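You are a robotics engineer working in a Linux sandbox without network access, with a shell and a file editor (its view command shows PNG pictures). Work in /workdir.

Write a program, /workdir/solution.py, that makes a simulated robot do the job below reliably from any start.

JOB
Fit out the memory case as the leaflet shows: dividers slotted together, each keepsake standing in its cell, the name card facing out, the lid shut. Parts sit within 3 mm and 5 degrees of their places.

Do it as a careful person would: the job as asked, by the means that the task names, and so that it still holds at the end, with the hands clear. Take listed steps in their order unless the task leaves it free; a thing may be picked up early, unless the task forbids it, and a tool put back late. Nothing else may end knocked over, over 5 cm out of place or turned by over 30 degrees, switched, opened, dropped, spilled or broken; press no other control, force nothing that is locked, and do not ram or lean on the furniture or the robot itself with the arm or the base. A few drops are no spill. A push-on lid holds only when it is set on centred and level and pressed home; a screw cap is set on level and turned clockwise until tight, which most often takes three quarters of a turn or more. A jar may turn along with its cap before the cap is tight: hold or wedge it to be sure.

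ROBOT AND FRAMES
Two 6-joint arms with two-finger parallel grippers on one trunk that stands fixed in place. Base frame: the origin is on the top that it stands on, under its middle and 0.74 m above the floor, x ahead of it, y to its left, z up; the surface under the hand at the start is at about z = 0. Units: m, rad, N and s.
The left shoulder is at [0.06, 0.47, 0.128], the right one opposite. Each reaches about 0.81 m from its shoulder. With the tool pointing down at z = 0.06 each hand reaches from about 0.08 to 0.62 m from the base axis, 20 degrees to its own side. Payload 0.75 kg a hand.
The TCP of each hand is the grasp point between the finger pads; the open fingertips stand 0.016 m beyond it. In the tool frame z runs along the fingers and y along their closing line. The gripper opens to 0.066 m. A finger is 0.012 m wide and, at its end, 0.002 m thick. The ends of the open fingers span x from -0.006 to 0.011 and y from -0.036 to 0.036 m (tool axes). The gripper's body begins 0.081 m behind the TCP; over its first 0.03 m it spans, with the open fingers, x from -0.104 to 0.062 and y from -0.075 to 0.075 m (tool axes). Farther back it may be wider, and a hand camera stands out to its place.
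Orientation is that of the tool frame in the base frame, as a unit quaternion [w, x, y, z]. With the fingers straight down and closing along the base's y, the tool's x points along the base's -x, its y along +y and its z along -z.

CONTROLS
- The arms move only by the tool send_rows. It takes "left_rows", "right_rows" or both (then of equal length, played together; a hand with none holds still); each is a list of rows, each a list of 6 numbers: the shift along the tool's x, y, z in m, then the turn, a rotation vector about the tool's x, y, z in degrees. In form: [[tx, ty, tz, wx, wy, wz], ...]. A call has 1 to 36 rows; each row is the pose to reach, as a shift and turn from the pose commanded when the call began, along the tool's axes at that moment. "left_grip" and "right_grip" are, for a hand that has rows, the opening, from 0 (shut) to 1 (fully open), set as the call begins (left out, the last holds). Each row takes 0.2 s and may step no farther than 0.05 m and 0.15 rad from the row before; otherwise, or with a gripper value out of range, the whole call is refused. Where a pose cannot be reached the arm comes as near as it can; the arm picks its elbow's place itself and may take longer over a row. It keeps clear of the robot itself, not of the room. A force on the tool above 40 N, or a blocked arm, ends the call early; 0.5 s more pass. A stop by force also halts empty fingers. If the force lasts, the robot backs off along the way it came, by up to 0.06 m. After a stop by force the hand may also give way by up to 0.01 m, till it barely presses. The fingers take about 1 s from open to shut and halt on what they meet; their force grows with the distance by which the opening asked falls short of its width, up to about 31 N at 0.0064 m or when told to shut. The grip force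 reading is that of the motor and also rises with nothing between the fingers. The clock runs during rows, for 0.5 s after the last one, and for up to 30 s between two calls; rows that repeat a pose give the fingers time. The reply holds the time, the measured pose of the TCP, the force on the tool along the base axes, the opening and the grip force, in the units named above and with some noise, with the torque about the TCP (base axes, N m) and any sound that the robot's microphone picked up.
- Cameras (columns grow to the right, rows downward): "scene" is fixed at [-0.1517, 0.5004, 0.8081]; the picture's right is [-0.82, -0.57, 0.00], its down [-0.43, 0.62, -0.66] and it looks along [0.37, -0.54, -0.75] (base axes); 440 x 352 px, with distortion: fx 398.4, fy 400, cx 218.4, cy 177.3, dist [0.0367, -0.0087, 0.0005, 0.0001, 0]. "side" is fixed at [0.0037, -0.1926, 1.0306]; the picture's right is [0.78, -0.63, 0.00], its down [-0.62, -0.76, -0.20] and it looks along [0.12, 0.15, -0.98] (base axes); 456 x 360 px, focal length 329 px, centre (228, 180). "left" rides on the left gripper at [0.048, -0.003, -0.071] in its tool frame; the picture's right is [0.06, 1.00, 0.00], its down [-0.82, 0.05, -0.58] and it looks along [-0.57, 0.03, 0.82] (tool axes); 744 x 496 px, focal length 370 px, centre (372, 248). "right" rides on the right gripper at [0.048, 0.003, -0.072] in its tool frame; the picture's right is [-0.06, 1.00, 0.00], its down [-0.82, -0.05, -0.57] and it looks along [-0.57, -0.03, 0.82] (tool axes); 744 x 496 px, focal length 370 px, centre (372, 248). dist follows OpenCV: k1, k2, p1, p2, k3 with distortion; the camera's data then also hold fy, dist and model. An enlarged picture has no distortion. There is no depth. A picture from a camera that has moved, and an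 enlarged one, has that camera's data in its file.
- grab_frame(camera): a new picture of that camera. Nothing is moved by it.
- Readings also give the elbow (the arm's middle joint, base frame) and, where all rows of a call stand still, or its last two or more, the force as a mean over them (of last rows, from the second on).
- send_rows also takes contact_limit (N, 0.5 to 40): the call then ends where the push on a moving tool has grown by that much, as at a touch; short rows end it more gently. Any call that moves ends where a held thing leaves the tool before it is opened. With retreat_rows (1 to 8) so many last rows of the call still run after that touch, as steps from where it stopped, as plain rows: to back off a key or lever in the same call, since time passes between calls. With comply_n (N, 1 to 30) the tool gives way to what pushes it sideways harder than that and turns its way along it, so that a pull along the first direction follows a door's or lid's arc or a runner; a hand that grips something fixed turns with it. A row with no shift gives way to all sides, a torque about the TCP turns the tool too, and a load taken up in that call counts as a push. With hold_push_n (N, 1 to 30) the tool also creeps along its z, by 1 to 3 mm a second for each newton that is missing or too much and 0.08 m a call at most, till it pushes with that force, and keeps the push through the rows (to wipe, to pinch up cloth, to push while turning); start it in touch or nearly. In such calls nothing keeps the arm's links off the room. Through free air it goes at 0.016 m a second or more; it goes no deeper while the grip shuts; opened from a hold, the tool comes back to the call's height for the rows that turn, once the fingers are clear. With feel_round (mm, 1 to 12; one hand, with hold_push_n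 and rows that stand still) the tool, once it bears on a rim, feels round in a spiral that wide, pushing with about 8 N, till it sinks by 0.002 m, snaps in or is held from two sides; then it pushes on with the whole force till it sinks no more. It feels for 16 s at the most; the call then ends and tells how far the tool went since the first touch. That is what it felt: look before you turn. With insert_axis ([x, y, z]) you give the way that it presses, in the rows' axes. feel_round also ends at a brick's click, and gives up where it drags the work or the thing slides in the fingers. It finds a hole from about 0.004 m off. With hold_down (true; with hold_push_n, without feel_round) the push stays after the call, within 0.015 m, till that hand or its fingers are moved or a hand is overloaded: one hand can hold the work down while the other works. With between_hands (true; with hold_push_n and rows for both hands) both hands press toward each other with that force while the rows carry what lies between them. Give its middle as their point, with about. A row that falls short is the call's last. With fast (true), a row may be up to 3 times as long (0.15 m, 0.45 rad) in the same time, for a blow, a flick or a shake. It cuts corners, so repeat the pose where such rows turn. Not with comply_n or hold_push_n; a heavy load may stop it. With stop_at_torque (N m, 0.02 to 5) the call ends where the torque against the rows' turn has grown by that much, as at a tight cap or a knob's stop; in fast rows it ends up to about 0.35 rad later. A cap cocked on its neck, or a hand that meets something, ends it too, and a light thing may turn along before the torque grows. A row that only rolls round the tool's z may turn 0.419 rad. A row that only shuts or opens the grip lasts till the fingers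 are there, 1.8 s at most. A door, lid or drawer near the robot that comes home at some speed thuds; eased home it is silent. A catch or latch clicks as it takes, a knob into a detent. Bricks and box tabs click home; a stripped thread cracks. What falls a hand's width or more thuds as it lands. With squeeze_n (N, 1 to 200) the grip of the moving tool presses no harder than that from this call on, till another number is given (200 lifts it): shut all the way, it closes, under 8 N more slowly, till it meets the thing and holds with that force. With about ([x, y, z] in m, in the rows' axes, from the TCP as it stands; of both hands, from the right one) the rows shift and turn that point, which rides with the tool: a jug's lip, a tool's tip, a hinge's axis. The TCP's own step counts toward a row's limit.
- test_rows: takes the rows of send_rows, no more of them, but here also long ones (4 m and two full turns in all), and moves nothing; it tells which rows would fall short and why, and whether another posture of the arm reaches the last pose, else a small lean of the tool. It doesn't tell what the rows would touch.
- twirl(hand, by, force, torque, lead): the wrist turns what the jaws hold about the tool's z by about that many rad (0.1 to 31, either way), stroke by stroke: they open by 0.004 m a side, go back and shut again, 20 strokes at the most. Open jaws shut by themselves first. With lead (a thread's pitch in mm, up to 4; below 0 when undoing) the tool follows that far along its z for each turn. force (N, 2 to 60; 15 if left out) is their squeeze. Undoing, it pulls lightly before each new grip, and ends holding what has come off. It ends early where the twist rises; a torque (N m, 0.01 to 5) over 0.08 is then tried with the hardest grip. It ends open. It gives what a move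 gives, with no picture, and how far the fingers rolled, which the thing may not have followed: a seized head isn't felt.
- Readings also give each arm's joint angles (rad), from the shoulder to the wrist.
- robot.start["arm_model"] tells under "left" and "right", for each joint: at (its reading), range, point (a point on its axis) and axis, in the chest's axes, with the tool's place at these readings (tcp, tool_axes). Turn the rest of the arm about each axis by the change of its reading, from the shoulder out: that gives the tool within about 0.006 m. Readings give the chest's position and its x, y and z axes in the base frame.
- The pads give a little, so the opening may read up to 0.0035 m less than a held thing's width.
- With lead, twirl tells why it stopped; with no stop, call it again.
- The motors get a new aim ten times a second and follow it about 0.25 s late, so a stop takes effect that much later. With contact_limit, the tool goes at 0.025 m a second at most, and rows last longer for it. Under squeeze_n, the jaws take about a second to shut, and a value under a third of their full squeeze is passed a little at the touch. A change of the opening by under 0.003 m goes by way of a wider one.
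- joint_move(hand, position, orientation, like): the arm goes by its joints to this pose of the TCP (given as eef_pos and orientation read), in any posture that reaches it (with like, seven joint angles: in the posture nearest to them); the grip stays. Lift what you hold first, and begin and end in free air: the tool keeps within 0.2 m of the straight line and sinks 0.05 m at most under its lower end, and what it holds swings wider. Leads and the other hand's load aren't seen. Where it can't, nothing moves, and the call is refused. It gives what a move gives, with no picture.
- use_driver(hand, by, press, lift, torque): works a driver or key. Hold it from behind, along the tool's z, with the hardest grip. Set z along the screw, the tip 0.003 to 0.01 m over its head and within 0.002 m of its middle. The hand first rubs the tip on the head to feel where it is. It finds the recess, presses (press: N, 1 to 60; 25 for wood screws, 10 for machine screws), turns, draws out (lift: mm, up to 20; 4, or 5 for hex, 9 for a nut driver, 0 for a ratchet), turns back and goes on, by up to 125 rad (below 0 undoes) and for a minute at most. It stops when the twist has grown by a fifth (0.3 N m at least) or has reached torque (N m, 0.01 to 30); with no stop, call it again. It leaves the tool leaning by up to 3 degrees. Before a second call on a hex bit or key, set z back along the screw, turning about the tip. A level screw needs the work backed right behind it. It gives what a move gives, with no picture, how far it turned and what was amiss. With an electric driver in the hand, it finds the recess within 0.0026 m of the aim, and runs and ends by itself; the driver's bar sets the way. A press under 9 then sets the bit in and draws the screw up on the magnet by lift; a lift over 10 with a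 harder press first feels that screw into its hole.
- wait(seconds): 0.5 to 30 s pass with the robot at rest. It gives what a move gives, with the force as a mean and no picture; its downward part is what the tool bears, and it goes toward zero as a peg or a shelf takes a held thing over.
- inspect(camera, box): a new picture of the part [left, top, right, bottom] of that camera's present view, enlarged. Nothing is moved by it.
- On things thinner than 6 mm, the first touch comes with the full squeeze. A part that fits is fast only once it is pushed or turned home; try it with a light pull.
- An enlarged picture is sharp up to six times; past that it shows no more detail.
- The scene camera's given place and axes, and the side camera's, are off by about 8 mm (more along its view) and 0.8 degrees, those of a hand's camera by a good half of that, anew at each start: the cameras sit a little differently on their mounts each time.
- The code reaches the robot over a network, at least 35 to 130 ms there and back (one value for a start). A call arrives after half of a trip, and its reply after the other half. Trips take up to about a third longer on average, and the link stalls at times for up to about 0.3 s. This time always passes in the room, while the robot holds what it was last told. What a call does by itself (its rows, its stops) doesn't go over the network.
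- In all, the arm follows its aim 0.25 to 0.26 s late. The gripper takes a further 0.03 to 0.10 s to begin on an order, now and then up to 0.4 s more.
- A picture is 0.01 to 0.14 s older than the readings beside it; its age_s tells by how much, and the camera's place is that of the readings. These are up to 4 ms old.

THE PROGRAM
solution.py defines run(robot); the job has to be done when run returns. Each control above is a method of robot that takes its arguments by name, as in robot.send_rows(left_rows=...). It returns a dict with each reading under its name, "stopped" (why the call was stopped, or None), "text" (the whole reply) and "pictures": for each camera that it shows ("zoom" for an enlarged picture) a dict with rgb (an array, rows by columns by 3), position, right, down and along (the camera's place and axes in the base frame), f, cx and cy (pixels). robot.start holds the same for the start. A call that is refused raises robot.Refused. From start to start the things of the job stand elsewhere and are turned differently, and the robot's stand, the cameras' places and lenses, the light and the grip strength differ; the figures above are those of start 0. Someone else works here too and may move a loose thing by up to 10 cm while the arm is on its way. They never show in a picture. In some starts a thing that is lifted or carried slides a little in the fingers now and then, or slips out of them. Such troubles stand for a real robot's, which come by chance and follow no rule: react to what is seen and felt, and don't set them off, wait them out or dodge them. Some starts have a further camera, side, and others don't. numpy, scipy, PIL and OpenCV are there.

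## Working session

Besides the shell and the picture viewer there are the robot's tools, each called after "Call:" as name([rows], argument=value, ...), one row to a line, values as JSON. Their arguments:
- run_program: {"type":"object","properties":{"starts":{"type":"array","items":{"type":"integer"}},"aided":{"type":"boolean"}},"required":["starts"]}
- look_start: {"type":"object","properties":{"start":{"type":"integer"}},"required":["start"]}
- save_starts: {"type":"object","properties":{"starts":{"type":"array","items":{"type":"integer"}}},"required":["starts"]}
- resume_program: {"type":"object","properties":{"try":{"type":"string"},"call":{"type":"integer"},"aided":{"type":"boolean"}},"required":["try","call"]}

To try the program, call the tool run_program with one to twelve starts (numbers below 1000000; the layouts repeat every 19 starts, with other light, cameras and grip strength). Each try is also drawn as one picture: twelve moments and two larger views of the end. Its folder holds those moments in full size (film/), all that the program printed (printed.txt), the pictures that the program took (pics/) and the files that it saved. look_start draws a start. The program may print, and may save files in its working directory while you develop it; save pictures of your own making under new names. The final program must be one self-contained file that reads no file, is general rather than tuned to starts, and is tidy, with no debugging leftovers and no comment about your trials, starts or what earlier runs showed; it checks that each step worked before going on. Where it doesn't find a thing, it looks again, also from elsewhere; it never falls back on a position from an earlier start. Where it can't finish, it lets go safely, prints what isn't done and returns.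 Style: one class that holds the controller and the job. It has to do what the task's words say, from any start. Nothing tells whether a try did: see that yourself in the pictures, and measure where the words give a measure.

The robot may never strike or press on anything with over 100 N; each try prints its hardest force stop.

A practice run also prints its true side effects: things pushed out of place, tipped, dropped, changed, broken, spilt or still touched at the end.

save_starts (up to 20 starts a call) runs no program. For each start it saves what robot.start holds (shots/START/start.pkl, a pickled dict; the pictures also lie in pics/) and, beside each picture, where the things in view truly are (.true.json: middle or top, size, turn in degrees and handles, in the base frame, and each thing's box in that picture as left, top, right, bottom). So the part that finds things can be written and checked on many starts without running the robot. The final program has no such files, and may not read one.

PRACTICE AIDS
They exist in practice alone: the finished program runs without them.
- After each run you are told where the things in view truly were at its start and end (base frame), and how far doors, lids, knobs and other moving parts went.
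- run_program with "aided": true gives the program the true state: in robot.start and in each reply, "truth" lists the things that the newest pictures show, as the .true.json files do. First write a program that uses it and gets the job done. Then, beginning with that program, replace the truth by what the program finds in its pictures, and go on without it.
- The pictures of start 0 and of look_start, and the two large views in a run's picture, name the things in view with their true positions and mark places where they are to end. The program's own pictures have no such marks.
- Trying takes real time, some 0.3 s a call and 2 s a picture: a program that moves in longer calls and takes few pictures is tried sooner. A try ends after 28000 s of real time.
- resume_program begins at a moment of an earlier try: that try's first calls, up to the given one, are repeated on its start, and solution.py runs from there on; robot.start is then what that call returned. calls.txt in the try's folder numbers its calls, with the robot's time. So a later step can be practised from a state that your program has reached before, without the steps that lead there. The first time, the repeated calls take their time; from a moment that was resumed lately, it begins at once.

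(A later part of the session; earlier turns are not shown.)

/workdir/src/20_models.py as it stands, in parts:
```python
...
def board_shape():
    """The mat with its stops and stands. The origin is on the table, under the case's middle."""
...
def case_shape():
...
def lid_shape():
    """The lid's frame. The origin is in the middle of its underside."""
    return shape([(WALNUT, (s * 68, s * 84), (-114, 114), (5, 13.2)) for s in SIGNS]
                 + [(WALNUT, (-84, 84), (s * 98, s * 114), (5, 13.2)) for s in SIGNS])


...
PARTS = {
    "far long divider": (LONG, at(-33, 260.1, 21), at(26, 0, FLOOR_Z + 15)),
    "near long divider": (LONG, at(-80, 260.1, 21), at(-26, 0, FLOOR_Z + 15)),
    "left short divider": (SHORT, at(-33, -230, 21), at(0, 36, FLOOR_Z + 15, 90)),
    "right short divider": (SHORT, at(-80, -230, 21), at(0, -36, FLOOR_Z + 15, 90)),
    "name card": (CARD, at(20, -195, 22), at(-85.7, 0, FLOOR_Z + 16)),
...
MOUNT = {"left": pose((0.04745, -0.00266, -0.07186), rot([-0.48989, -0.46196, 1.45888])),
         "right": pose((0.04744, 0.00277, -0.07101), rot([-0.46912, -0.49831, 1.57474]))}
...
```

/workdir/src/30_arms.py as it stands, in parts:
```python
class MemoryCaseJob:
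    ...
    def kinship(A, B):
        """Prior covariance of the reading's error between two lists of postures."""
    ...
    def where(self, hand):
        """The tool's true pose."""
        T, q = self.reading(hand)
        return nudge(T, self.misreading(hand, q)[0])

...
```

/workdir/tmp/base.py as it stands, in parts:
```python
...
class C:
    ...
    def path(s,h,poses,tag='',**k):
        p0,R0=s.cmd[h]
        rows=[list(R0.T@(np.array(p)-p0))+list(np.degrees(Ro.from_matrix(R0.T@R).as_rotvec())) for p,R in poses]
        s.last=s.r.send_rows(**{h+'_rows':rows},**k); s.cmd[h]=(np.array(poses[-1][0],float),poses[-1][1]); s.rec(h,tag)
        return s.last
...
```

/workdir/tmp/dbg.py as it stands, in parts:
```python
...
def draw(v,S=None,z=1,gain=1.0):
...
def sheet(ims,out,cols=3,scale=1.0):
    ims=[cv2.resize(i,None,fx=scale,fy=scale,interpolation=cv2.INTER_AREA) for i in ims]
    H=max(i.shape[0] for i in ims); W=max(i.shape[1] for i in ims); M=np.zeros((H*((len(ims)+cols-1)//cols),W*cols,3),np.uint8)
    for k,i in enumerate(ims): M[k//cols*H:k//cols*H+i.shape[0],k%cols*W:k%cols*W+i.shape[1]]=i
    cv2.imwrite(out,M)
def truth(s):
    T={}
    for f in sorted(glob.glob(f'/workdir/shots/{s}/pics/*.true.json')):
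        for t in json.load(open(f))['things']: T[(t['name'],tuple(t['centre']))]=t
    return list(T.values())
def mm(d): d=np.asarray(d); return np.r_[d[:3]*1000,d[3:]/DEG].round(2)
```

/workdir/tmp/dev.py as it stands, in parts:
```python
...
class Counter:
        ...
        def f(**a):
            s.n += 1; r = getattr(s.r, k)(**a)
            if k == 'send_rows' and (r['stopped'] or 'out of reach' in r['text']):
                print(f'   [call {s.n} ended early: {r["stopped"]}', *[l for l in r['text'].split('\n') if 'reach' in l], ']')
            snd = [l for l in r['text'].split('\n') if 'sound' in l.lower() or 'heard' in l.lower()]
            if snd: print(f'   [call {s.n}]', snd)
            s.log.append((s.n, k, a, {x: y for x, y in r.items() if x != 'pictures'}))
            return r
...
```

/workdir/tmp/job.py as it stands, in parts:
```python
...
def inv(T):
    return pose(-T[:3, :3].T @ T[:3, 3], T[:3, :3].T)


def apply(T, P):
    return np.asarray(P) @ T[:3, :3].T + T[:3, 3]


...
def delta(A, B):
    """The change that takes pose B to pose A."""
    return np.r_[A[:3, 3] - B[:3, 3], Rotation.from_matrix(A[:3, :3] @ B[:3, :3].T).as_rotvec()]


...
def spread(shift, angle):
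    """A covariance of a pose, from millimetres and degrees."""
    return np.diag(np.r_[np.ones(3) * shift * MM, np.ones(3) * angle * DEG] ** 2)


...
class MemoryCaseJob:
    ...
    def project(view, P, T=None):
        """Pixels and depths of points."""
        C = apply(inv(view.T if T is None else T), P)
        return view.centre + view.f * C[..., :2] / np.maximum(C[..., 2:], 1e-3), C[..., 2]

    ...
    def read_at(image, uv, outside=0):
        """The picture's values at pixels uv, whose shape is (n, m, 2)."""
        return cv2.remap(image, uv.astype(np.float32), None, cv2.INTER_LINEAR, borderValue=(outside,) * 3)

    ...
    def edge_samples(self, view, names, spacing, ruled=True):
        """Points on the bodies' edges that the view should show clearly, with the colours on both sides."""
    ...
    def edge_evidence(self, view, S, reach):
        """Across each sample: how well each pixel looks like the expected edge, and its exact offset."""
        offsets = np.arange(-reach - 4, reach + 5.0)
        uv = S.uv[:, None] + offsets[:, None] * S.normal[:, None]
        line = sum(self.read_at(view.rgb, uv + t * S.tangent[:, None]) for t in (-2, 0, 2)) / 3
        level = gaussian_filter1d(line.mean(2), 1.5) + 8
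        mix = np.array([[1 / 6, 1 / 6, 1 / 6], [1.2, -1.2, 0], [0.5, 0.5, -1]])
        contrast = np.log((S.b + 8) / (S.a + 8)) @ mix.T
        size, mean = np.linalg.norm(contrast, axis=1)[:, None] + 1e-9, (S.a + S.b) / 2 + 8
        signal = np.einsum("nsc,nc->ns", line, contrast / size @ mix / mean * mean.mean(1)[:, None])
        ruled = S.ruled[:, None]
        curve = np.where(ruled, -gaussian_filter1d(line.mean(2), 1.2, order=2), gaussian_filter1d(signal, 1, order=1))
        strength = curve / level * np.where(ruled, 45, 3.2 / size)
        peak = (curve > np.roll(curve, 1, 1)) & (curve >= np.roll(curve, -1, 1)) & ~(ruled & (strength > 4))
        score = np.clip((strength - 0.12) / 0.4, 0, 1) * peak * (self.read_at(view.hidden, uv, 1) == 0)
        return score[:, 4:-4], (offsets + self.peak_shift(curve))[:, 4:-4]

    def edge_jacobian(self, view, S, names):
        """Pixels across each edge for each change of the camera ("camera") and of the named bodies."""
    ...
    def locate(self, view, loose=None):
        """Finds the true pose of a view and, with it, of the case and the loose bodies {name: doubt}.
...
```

View /workdir/tmp/a.png

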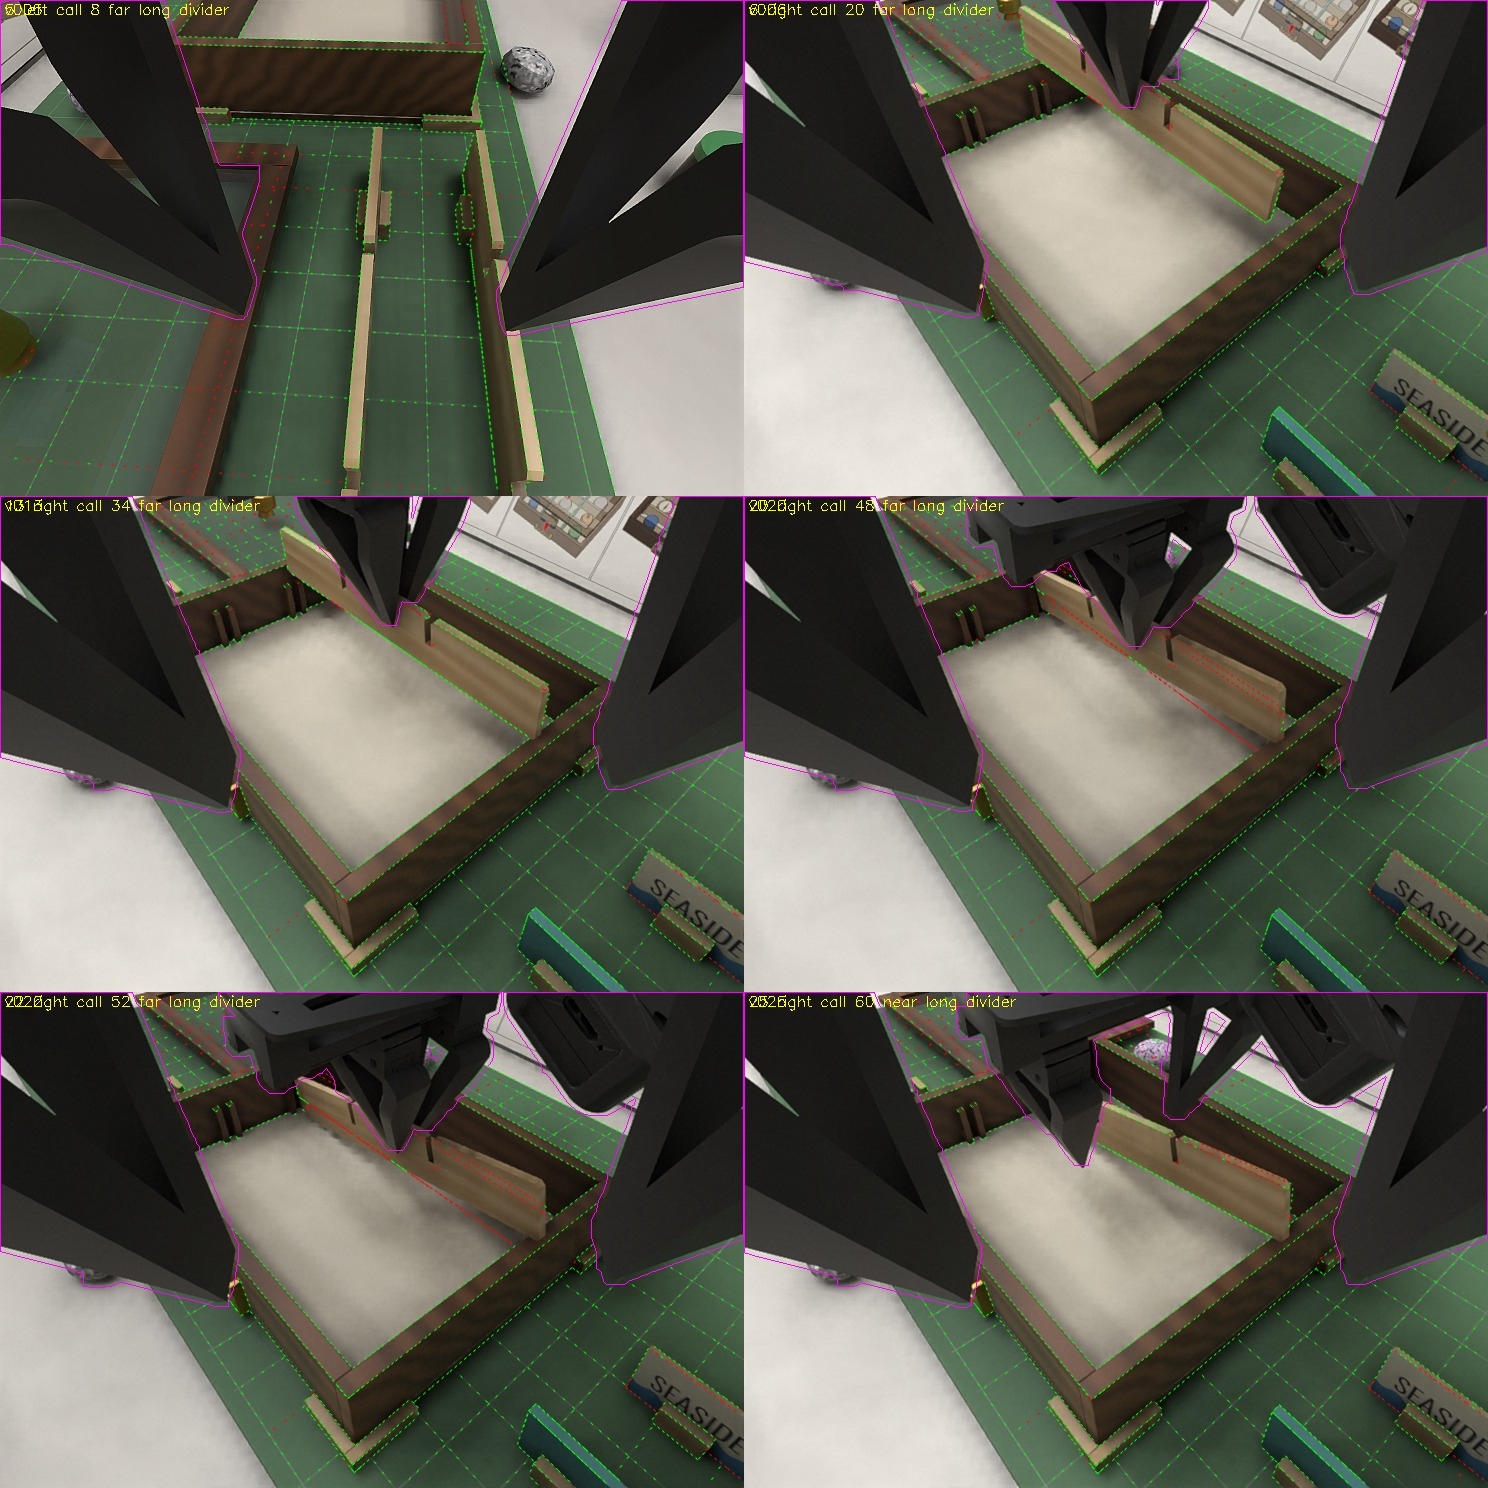

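```bash
cd /workdir; cat > tmp/off.py <<'E'
# offline: rebuild a job from a saved view
import sys; sys.path.insert(0,'/workdir/tmp')
from dbg import *
class Fake:
    def __init__(s,start): s.start=start
def forms(n):
    if n=='board': return board_shape()
    if n=='case': return case_shape()
    if n in PARTS: return PARTS[n][0]
    if n=='lid': return lid_shape()
    return None
def load(run,k,cls=MemoryCaseJob):
    j=cls(Fake(pickle.load(open(f'/workdir/runs/{run}/start.pkl','rb'))))
    d,st=pickle.load(open(f'/workdir/runs/{run}/v{k:03d}.pkl','rb'))
    v=NS(**d); v.rgb=cv2.imdecode(d['rgb'],1).astype(np.float32); v.hidden=cv2.imdecode(d['hidden'],0)
    j.now=st['now']
    for n,b in st['bodies'].items(): j.bodies[n]=NS(**b); j.bodies[n].shape=forms(n)
    for h,a in st['arms'].items():
        vars(j.arms[h]).update(a); arm=j.arms[h]
        if arm.fixes: arm.gain=np.linalg.inv(j.kinship(arm.fixes,arm.fixes)+block_diag(*[f.covariance for f in arm.fixes]))
    return j,v
E
cat > tmp/t4.py <<'E'
from off import *
for run in ('010_start0','010_start3'):
  for k in (3,4,5):
    j,v=load(run,k); print(run,k,v.camera,v.f,v.centre,mm(delta(j.arms[v.camera].mount,MOUNT[v.camera])))
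    T0=v.T; s=j.locate(v,{'far long divider':spread(1,.7)} if k==5 else None); print(mm(delta(v.T,T0)),{n:(round(a,2),b) for n,(a,b) in s.items()}, mm(delta(j.bodies['case'].T,j.bodies['board'].T)), mm(delta(j.bodies['far long divider'].T,j.bodies['board'].T@PARTS['far long divider'][1])))
    if k==5 and run=='010_start0': cv2.imwrite('/workdir/tmp/a.png',draw(v,z=2))
E
cd tmp; python3 t4.py; cat ../runs/010_start0/pics/*left*.json | head -c 900
```

```text
010_start0 3 left 369.7 [371.5 247.5] [-1.34  0.4   1.01 -0.04  0.24 -0.24]
[-10.48  -7.57  -2.27   0.36  -0.57   0.54] {'board': (np.float64(0.81), np.int64(212)), 'case': (np.float64(0.96), np.int64(272)), 'far long divider': (np.float64(0.99), np.int64(203)), 'near long divider': (np.float64(1.0), np.int64(50)), 'left short divider': (np.float64(0.0), np.int64(0)), 'right short divider': (np.float64(0.0), np.int64(0)), 'name card': (np.float64(0.0), np.int64(0))} [-0.14 -0.04  0.    0.   -0.   -0.05] [0. 0. 0. 0. 0. 0.]
010_start0 4 right 369.7 [371.5 247.5] [-0.95  0.77  6.22 -0.15  0.05  0.11]
[-2.48 -7.98 -0.62  1.75  0.38  2.92] {'board': (np.float64(0.92), np.int64(265)), 'case': (np.float64(0.81), np.int64(270)), 'far long divider': (np.float64(0.0), np.int64(0)), 'near long divider': (np.float64(0.0), np.int64(0)), 'left short divider': (np.float64(1.0), np.int64(210)), 'right short divider': (np.float64(1.0), np.int64(44)), 'name card': (np.float64(0.73), np.int64(19))} [-0.13 -0.04  0.    0.   -0.   -0.08] [0. 0. 0. 0. 0. 0.]
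010_start0 5 left 369.7 [371.5 247.5] [-1.34  0.4   1.01 -0.04  0.24 -0.24]
[-2.87  0.8   0.64  0.52  0.09 -0.3 ] {'board': (np.float64(0.96), np.int64(160)), 'case': (np.float64(0.92), np.int64(176)), 'far long divider': (np.float64(1.0), np.int64(84)), 'near long divider': (np.float64(0.97), np.int64(195)), 'left short divider': (np.float64(0.0), np.int64(0)), 'right short divider': (np.float64(0.0), np.int64(0)), 'name card': (np.float64(0.0), np.int64(0))} [-0.11 -0.03 -0.   -0.   -0.   -0.08] [ 0.2   0.08 -1.89 -0.27 -0.14  0.03]
010_start3 3 left 369.7 [371.5 247.5] [-0.93 -1.82 -0.56 -0.86 -0.1   0.05]
[-8.68 -2.72 -5.56 -2.36 -3.41 -0.43] {'board': (np.float64(0.93), np.int64(189)), 'case': (np.float64(0.93), np.int64(285)), 'far long divider': (np.float64(0.98), np.int64(178)), 'near long divider': (np.float64(1.0), np.int64(15)), 'left short divider': (np.float64(0.0), np.int64(0)), 'right short divider': (np.float64(0.0), np.int64(0)), 'name card': (np.float64(0.0), np.int64(0))} [-0.14  0.04  0.   -0.   -0.   -0.06] [0. 0. 0. 0. 0. 0.]
010_start3 4 right 369.7 [371.5 247.5] [ 4.78 -6.11 -5.18  0.07  0.06  0.21]
[-0.49  5.37 -2.75 -0.37 -1.    1.92] {'board': (np.float64(0.92), np.int64(248)), 'case': (np.float64(0.94), np.int64(286)), 'far long divider': (np.float64(0.0), np.int64(0)), 'near long divider': (np.float64(0.0), np.int64(0)), 'left short divider': (np.float64(1.0), np.int64(213)), 'right short divider': (np.float64(1.0), np.int64(41)), 'name card': (np.float64(0.72), np.int64(21))} [-0.09  0.05  0.   -0.   -0.   -0.03] [0. 0. 0. 0. 0. 0.]
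010_start3 5 left 369.7 [371.5 247.5] [-0.93 -1.82 -0.56 -0.86 -0.1   0.05]
[-4.06  3.    2.65  0.15 -0.05 -0.28] {'board': (np.float64(0.94), np.int64(174)), 'case': (np.float64(0.92), np.int64(216)), 'far long divider': (np.float64(0.96), np.int64(98)), 'near long divider': (np.float64(0.97), np.int64(175)), 'left short divider': (np.float64(1.0), np.int64(5)), 'right short divider': (np.float64(1.0), np.int64(10)), 'name card': (np.float64(0.0), np.int64(0))} [ 0.03 -0.    0.   -0.   -0.   -0.04] [-0.04  0.67 -0.09 -0.33 -0.07  0.1 ]
{"position": [0.2837, 0.1185, 0.3441], "right": [-0.055, 0.9983, 0.0203], "down": [0.825, 0.034, 0.5642], "along": [0.5625, 0.0478, -0.8254], "f": 369.7, "cx": 372.0, "cy": 248.0, "age_s": 0.035}{"position": [0.1809, 0.1443, 0.2737], "right": [0.3683, 0.9296, 0.0141], "down": [0.8384, -0.3387, 0.4271], "along": [0.4017, -0.1455, -0.9041], "f": 369.7, "cx": 372.0, "cy": 248.0, "age_s": 0.039}{"position": [0.2219, 0.2875, 0.1474], "right": [0.9962, 0.0878, -0.0025], "down": [0.0728, -0.8098, 0.5822], "along": [0.0491, -0.5802, -0.813], "f": 369.7, "cx": 372.0, "cy": 248.0, "age_s": 0.044}{"position": [0.1745, 0.2918, 0.1141], "right": [0.9961, 0.0885, -0.0102], "down": [0.0779, -0.8096, 0.5818], "along": [0.0432, -0.5803, -0.8133], "f": 369.7, "cx": 372.0, "cy": 248.0, "age_s": 0.032}
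```

View /workdir/tmp/a.png

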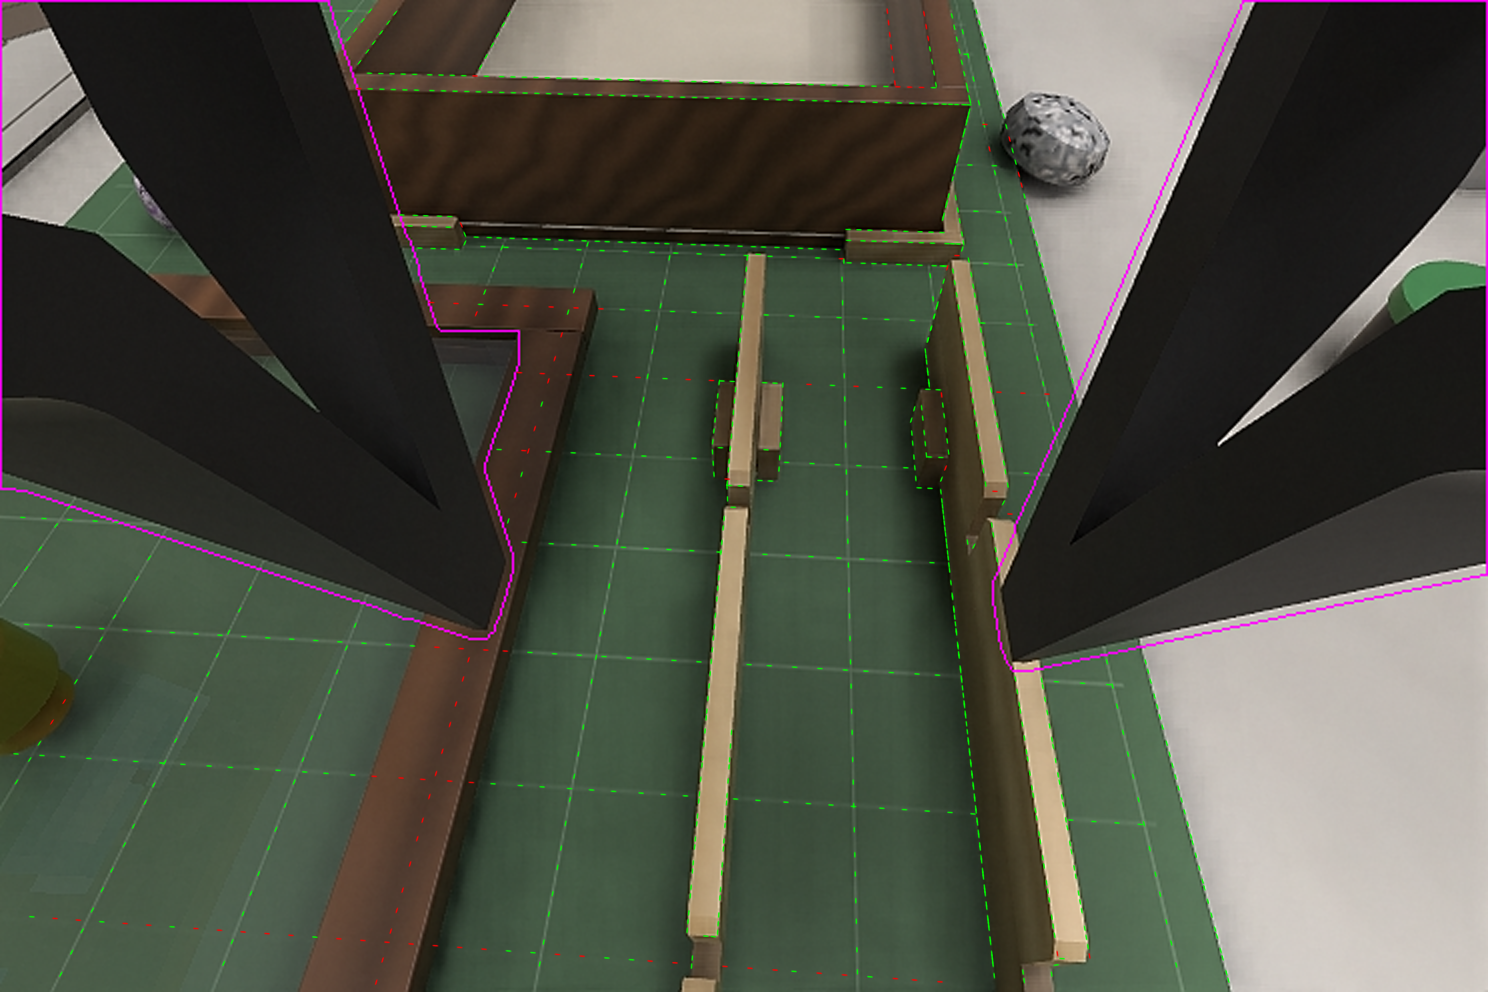

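```bash
cd /workdir/tmp; cat > t4.py <<'E'
from off import *
ims=[]
for run,k,box in (('010_start0',5,(335,440,395,496)),('010_start0',5,(505,440,565,496)),('010_start0',6,(490,160,550,226)),('010_start3',27,(440,250,500,316)),('010_start3',27,(330,165,390,221)),('010_start3',27,(195,115,255,171))):
    j,v=load(run,k); im=v.rgb[::-1,::-1,::-1][box[1]:box[3],box[0]:box[2]]
    ims.append(cv2.resize(np.clip(im*1.3,0,255).astype(np.uint8),None,fx=7,fy=7,interpolation=cv2.INTER_CUBIC))
sheet(ims,'a.png',3)
E
python3 t4.py
```

```text
(no output)
```

View /workdir/tmp/a.png

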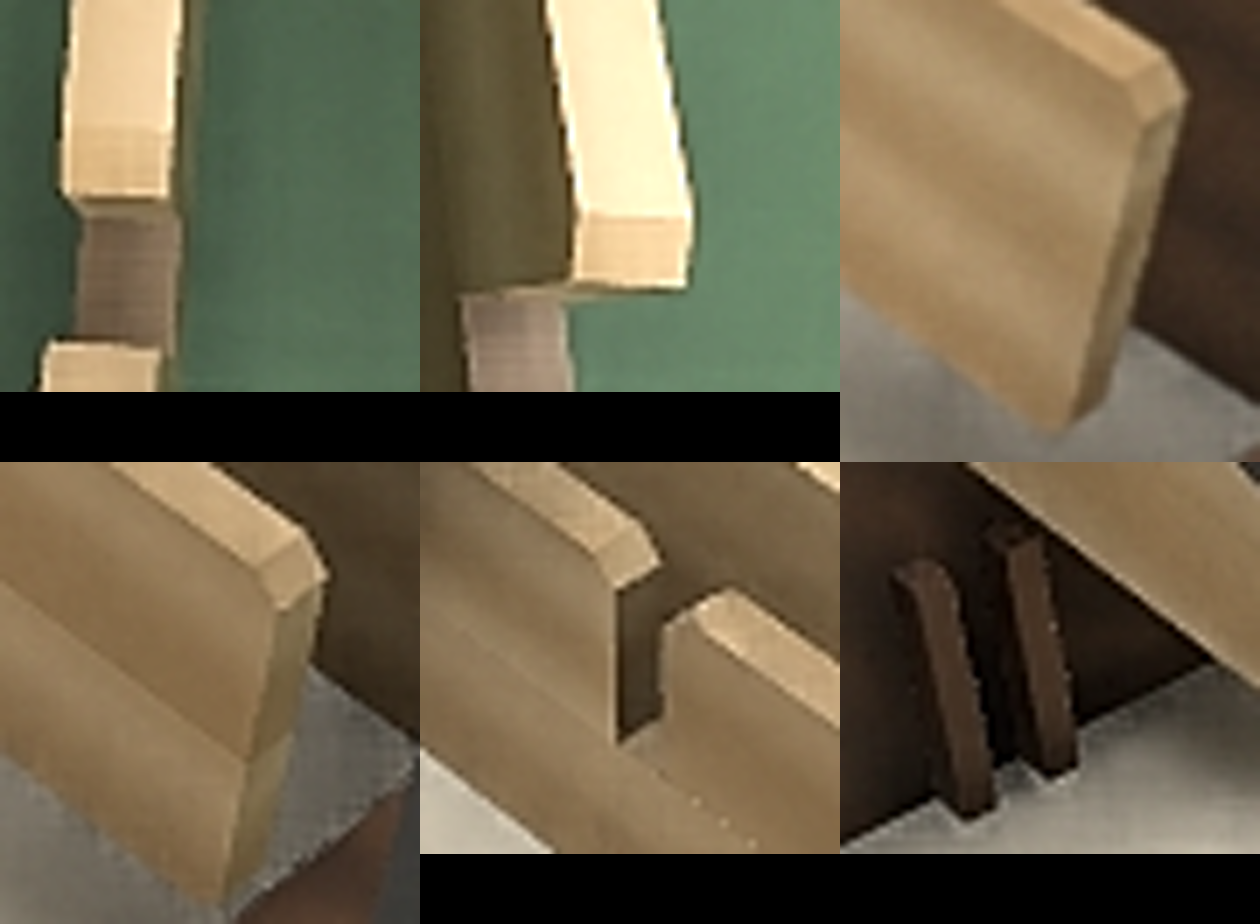

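```bash
cd /workdir/tmp; cat > t4.py <<'E'
from off import *
def resid(j,v,name):
    S=j.edge_samples(v,[name],3); sc,off=j.edge_evidence(v,S,5); f=sc/(1+(off/2)**2)**2; b=f.argmax(1); r=off[np.arange(len(b)),b]; ok=sc[np.arange(len(b)),b]>.15
    B=j.bodies[name]; L=apply(inv(B.T),S.P)*1000
    ctr=j.project(v,B.T[:3,3][None])[0][0]
    for e in np.unique(S.edge):
        m=(S.edge==e)&ok
        if m.sum()<3: continue
        n=S.normal[m].mean(0); 
        J=j.edge_jacobian(v,S,[name])[m].mean(0)[:3]@B.T[:3,:3]/1000
        print('   ',L[m].min(0).round(0),L[m].max(0).round(0),m.sum(),'px',np.median(r[m]).round(2),'px/mm',J.round(2), S.a[m][0].astype(int),S.b[m][0].astype(int))
n='far long divider'
for run,k in (('010_start0',6),('010_start0',13)):
    j,v=load(run,k); print(run,k,v.f)
    s=j.locate(v,{n:spread(3,3)}); g=j.bodies['case'].T@PARTS[n][2]
    print(s[n],mm(delta(j.bodies[n].T,g)), mm(np.sqrt(np.diag(j.bodies[n].doubt))), 'cam',(v.T[:3,3]-g[:3,3])*1000)
    resid(j,v,n)
E
python3 t4.py
```

```text
010_start0 6 512.3
(np.float64(0.898989898989899), np.int64(178)) [ 5.37  9.63 39.88  3.06  1.92  0.94] [0.43 0.43 0.43 0.14 0.35 0.15] cam [-140.042 -196.76   189.234]
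    [  -2. -104.  -15.] [ -2. 103. -15.] 92 px -0.1 px/mm [ 1.33 -0.    1.24] [189 181 159] [100  85  61]
    [ -2. 105. -15.] [ -2. 105.  -2.] 7 px 0.04 px/mm [ 1.35 -0.72 -0.  ] [ 72 112  72] [100  85  61]
    [   2. -105.  -14.] [   2. -105.   -1.] 8 px 0.11 px/mm [ 1.01 -1.93  0.  ] [102  87  63] [189 181 159]
    [  -2. -105.  -15.] [   1. -105.  -15.] 3 px -0.78 px/mm [-0.   -1.9  -0.95] [102  87  63] [189 181 159]
    [  -2. -105.  -15.] [ -2. -40. -15.] 39 px -0.18 px/mm [ 1.46 -0.    1.36] [189 181 159] [100  85  61]
    [  -2. -105.   15.] [ -2. -42.  15.] 40 px -0.28 px/mm [ 1.46 -0.    1.65] [100  85  61] [194 164 119]
    [   2. -104.   15.] [  2. -40.  15.] 41 px 0.34 px/mm [ 1.42 -0.    1.65] [194 164 119] [52 37 29]
    [   2. -105.  -13.] [   2. -105.   13.] 16 px -0.01 px/mm [ 1.04 -1.98  0.  ] [102  87  63] [189 181 159]
    [ -2. -32. -15.] [ -2.  31. -15.] 28 px 0.1 px/mm [1.29 0.   1.2 ] [189 181 159] [100  85  61]
    [  2. -31.  15.] [  2. -20.  15.] 7 px 0.25 px/mm [1.29 0.   1.5 ] [194 164 119] [52 37 29]
    [ -2.  40. -15.] [ -2. 103. -15.] 21 px -0.08 px/mm [ 1.15 -0.    1.07] [52 37 29] [100  85  61]
    [-2. 44. 15.] [ -2. 101.  15.] 22 px -0.22 px/mm [ 1.11 -0.    1.26] [100  85  61] [194 164 119]
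    [ 2. 60. 15.] [  2. 105.  15.] 17 px 0.49 px/mm [ 1.08 -0.    1.25] [194 164 119] [ 72 112  72]
    [ -2. 105. -14.] [ -2. 105.   6.] 11 px -0.2 px/mm [ 1.36 -0.73 -0.  ] [ 72 112  72] [100  85  61]
010_start0 13 513.7
(np.float64(0.9005524861878453), np.int64(163)) [ 0.23 -1.85 35.66 -0.38 -0.45 -0.13] [0.48 0.54 0.51 0.15 0.35 0.14] cam [-140.041 -195.411  189.944]
    [  -2. -102.  -15.] [ -2. 103. -15.] 91 px -0.04 px/mm [1.43 0.   1.21] [189 181 159] [98 83 60]
    [ -2. 105. -13.] [ -2. 105.  -1.] 5 px 0.05 px/mm [ 1.38 -0.67 -0.  ] [52 37 29] [98 83 60]
    [   2. -105.   -8.] [   2. -105.   -0.] 5 px 0.03 px/mm [ 1.17 -2.04  0.  ] [98 83 60] [189 181 159]
    [  -2. -102.  -15.] [ -2. -40. -15.] 39 px -0.21 px/mm [ 1.58 -0.    1.34] [189 181 159] [98 83 60]
    [  -2. -105.   15.] [ -2. -42.  15.] 41 px -0.3 px/mm [ 1.6  -0.    1.64] [98 83 60] [194 164 119]
    [   2. -104.   15.] [  2. -39.  15.] 43 px 0.37 px/mm [1.56 0.   1.65] [194 164 119] [52 37 29]
    [   2. -105.   -8.] [   2. -105.   12.] 12 px -0.31 px/mm [ 1.2  -2.08  0.  ] [98 83 60] [189 181 159]
    [ -2. -32. -15.] [ -2.  32. -15.] 30 px 0.17 px/mm [ 1.37 -0.    1.16] [189 181 159] [98 83 60]
    [  2. -32.  15.] [  2. -19.  15.] 8 px 0.19 px/mm [ 1.4  -0.    1.48] [194 164 119] [52 37 29]
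    [ -2.  40. -15.] [ -2. 103. -15.] 15 px -0.03 px/mm [1.19 0.   1.01] [189 181 159] [98 83 60]
    [-2. 49. 15.] [ -2. 100.  15.] 19 px -0.24 px/mm [ 1.17 -0.    1.21] [98 83 60] [194 164 119]
    [ 2. 71. 15.] [  2. 104.  15.] 12 px 0.52 px/mm [ 1.12 -0.    1.19] [194 164 119] [ 72 112  72]
    [ -2. 105. -14.] [ -2. 105.  12.] 12 px -0.28 px/mm [ 1.4  -0.68  0.  ] [52 37 29] [98 83 60]
```

```bash
cd /workdir/tmp; python3 -c "
from dbg import *
for t in truth(0): print({k:v for k,v in t.items() if k not in ('box',)})
" | cut -c1-260 | head -24
```

```text
{'name': 'long divider', 'centre': [0.185, 0.245, 0.021], 'size': [0.211, 0.004, 0.03], 'yaw': -90.0, 'tilt': 0, 'foot_top_z': [0.006, 0.036]}
{'name': 'short divider', 'centre': [0.185, -0.245, 0.021], 'size': [0.151, 0.004, 0.03], 'yaw': -90.0, 'tilt': 0, 'foot_top_z': [0.006, 0.036]}
{'name': 'long divider', 'centre': [0.232, 0.245, 0.021], 'size': [0.211, 0.004, 0.03], 'yaw': -90.0, 'tilt': 0, 'foot_top_z': [0.006, 0.036]}
{'name': 'short divider', 'centre': [0.232, -0.245, 0.021], 'size': [0.151, 0.004, 0.03], 'yaw': -90.0, 'tilt': 0, 'foot_top_z': [0.006, 0.036]}
{'name': 'model lighthouse', 'centre': [0.137, -0.149, 0.018], 'size': [0.025, 0.025, 0.031], 'yaw': 13.0, 'tilt': 16, 'foot_top_z': [-0.001, 0.037]}
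{'name': 'little sand jar', 'centre': [0.265, -0.319, 0.022], 'size': [0.027, 0.027, 0.031], 'yaw': 72.0, 'tilt': 0, 'foot_top_z': [0.006, 0.037]}
{'name': 'sea urchin shell', 'centre': [0.402, 0.091, 0.017], 'size': [0.035, 0.035, 0.022], 'yaw': -29.0, 'tilt': 0, 'foot_top_z': [0.006, 0.028]}
{'name': 'pocket compass', 'centre': [0.384, -0.34, 0.013], 'size': [0.035, 0.035, 0.014], 'yaw': 33.0, 'tilt': 0, 'foot_top_z': [0.006, 0.02]}
{'name': 'beach pebble', 'centre': [0.138, 0.045, 0.012], 'size': [0.036, 0.036, 0.019], 'yaw': 6.0, 'tilt': 17, 'foot_top_z': [-0.003, 0.027]}
{'name': 'model buoy', 'centre': [0.163, -0.35, 0.021], 'size': [0.031, 0.031, 0.03], 'yaw': 86.0, 'tilt': 0, 'foot_top_z': [0.006, 0.036]}
{'name': 'kite string reel', 'centre': [0.324, -0.279, 0.019], 'size': [0.03, 0.03, 0.026], 'yaw': 2.0, 'tilt': 0, 'foot_top_z': [0.006, 0.032]}
{'name': 'larch cone', 'centre': [0.238, -0.383, 0.022], 'size': [0.03, 0.03, 0.031], 'yaw': -100.0, 'tilt': 0, 'foot_top_z': [0.006, 0.037]}
{'name': 'green-topped film tub', 'centre': [0.064, 0.143, 0.015], 'size': [0.033, 0.033, 0.029], 'yaw': -105.0, 'tilt': 0, 'foot_top_z': [0.0, 0.029]}
{'name': 'glazed lid', 'centre': [0.358, 0.25, 0.021], 'size': [0.228, 0.168, 0.03], 'yaw': -90.0, 'tilt': 0, 'foot_top_z': [0.006, 0.037]}
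{'name': 'seaside name card', 'centre': [0.285, -0.21, 0.022], 'size': [0.05, 0.002, 0.032], 'yaw': -90.0, 'tilt': 0, 'foot_top_z': [0.006, 0.038]}
{'name': 'memory case', 'centre': [0.262, -0.015, 0.028], 'size': [0.228, 0.174, 0.044], 'yaw': -90.0, 'tilt': 0, 'foot_top_z': [0.006, 0.05]}
```

```bash
cd /workdir/tmp; cat > t4.py <<'E'
from off import *
class G(MemoryCaseJob):
    g=1.0
    def edge_evidence(self, view, S, reach):
        score,off=super().edge_evidence(view,S,reach)
        offsets = np.arange(-reach - 4, reach + 5.0)
        uv = S.uv[:, None] + offsets[:, None] * S.normal[:, None]
        lin=(view.rgb/255)**self.g
        line = sum(self.read_at(lin, uv + t * S.tangent[:, None]) for t in (-2, 0, 2)) / 3
        mix = np.array([[1 / 6, 1 / 6, 1 / 6], [1.2, -1.2, 0], [0.5, 0.5, -1]])
        contrast = np.log((S.b + 8) / (S.a + 8)) @ mix.T
        size, mean = np.linalg.norm(contrast, axis=1)[:, None] + 1e-9, ((S.a + S.b) / 2 + 8)**self.g
        signal = np.einsum("nsc,nc->ns", line, contrast / size @ mix / mean * mean.mean(1)[:, None])
        curve = np.where(S.ruled[:,None], -gaussian_filter1d(line.mean(2), 1.2, order=2), gaussian_filter1d(signal, 1, order=1))
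        b,a=np.roll(curve,1,1),np.roll(curve,-1,1)
        sh=np.clip(0.5*(b-a)/np.minimum(b-2*curve+a,-1e-9),-1,1)
        return score,(offsets+sh)[:,4:-4]
def width(j,v,name):
    S=j.edge_samples(v,[name],3); sc,off=j.edge_evidence(v,S,5); f=sc/(1+(off/2)**2)**2; b=f.argmax(1); r=off[np.arange(len(b)),b]; ok=sc[np.arange(len(b)),b]>.15
    B=j.bodies[name]; L=apply(inv(B.T),S.P)*1000; J=j.edge_jacobian(v,S,[name])[:,:3]@B.T[:3,:3]
    out=[]
    for x,z in ((-2,-15),(-2,15),(2,15),(2,-15)):
        m=ok&(abs(L[:,0]-x)<.01)&(abs(L[:,2]-z)<.01)
        out.append(np.median((r*np.sign(J[:,0]))[m]) if m.sum()>4 else np.nan)
    return np.array(out).round(2)
for run,k,n in (('010_start0',13,'far long divider'),('010_start0',5,'far long divider'),('010_start3',5,'far long divider'),('010_start3',22,'far long divider'),('010_start3',27,'near long divider'),('010_start0',49,'left short divider')):
  for g in (1,1.6,2.2):
    j,v=load(run,k,G); j.g=g
    for it in range(2): s=j.locate(v,{n:spread(3,3)})
    goal=j.bodies['case'].T@PARTS[n][2 if k>5 else 1]
    S=v.samples
    print(run,k,g,round(s[n][0],2),mm(delta(j.bodies[n].T,goal))[:5], width(j,v,n), mm(delta(j.bodies['case'].T,j.bodies['board'].T))[:2], (v.T[:3,3]*1000).round(1))
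E
python3 t4.py
```

```text
010_start0 13 1 0.9 [ 0.29 -1.79 35.6  -0.39 -0.4 ] [-0.05 -0.25  0.35   nan] [ 0.02 -0.25] [ 146.  -214.8  216.2]
010_start0 13 1.6 0.89 [-0.31 -2.38 36.28 -0.54 -0.78] [-0.05 -0.17  0.38   nan] [ 0.   -0.24] [ 146.1 -214.8  216.3]
010_start0 13 2.2 0.92 [ 0.4  -1.78 35.47 -0.41 -0.31] [-0.03 -0.1   0.31   nan] [ 0.03 -0.21] [ 146.1 -214.8  216.4]
010_start0 5 1 1.0 [-0.02 -0.17 -2.44 -0.58 -0.03] [  nan -0.67  0.14   nan] [-0.1  -0.02] [210.1 279.3 146. ]
010_start0 5 1.6 1.0 [ 0.02 -0.12 -2.47 -0.58 -0.27] [  nan -0.32  0.25   nan] [-0.11 -0.01] [210.1 279.4 146. ]
010_start0 5 2.2 1.0 [ 0.07 -0.12 -2.48 -0.59 -0.23] [  nan -0.27  0.2    nan] [-0.14  0.04] [210.1 279.4 146.1]
010_start3 5 1 1.0 [-0.4   4.36  2.32 -0.04 -0.17] [-0.01 -0.3   0.67   nan] [ 0.1  -0.03] [273.3 264.3 138.2]
010_start3 5 1.6 0.99 [-0.25  3.37  1.49 -0.09 -0.2 ] [ 0.02 -0.16  0.32   nan] [0.   0.01] [273.4 264.3 138.3]
010_start3 5 2.2 0.99 [-0.13  2.49  0.57 -0.22 -0.3 ] [-0.   -0.11  0.03   nan] [-0.04  0.11] [273.3 264.3 138.3]
010_start3 22 1 0.84 [ 1.55  1.27 -3.29  1.63  1.73] [ nan 0.07 0.25  nan] [0.05 0.22] [ 192.7 -218.3  254.5]
010_start3 22 1.6 0.99 [ 2.28 -0.08 -3.37 -0.04 -0.55] [ nan 0.22 0.13  nan] [0.04 0.26] [ 192.7 -218.3  254.6]
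010_start3 22 2.2 0.95 [ 1.8   0.29 -3.27  0.25  0.91] [ nan 0.11 0.08  nan] [0.07 0.28] [ 192.8 -218.2  254.8]
010_start3 27 1 0.91 [ 0.53  0.05 38.58  0.06 -0.07] [ 0.04 -0.07  0.29   nan] [-0.17  0.11] [ 140.8 -248.5  258.6]
010_start3 27 1.6 0.91 [ 0.33 -0.15 38.89 -0.11 -0.11] [ 0.03 -0.14  0.23   nan] [-0.17  0.13] [ 140.8 -248.5  258.6]
010_start3 27 2.2 0.92 [ 0.27 -0.24 38.89 -0.21 -0.1 ] [ 0.05 -0.14  0.25   nan] [-0.11  0.19] [ 140.9 -248.5  258.6]
010_start0 49 1 0.97 [-0.43  0.75 15.7   0.09 -0.38] [-0.05 -0.09  0.14   nan] [ 0.46 -0.95] [127.1 206.4 212.9]
010_start0 49 1.6 0.97 [-0.86  1.5  16.36  0.56  0.95] [-0.03 -0.05  0.06   nan] [ 0.52 -0.95] [127.2 206.3 212.8]
010_start0 49 2.2 0.98 [-1.33  2.32 17.05  0.97  1.43] [-0.02 -0.03  0.04   nan] [ 0.54 -0.96] [127.2 206.3 212.8]
```

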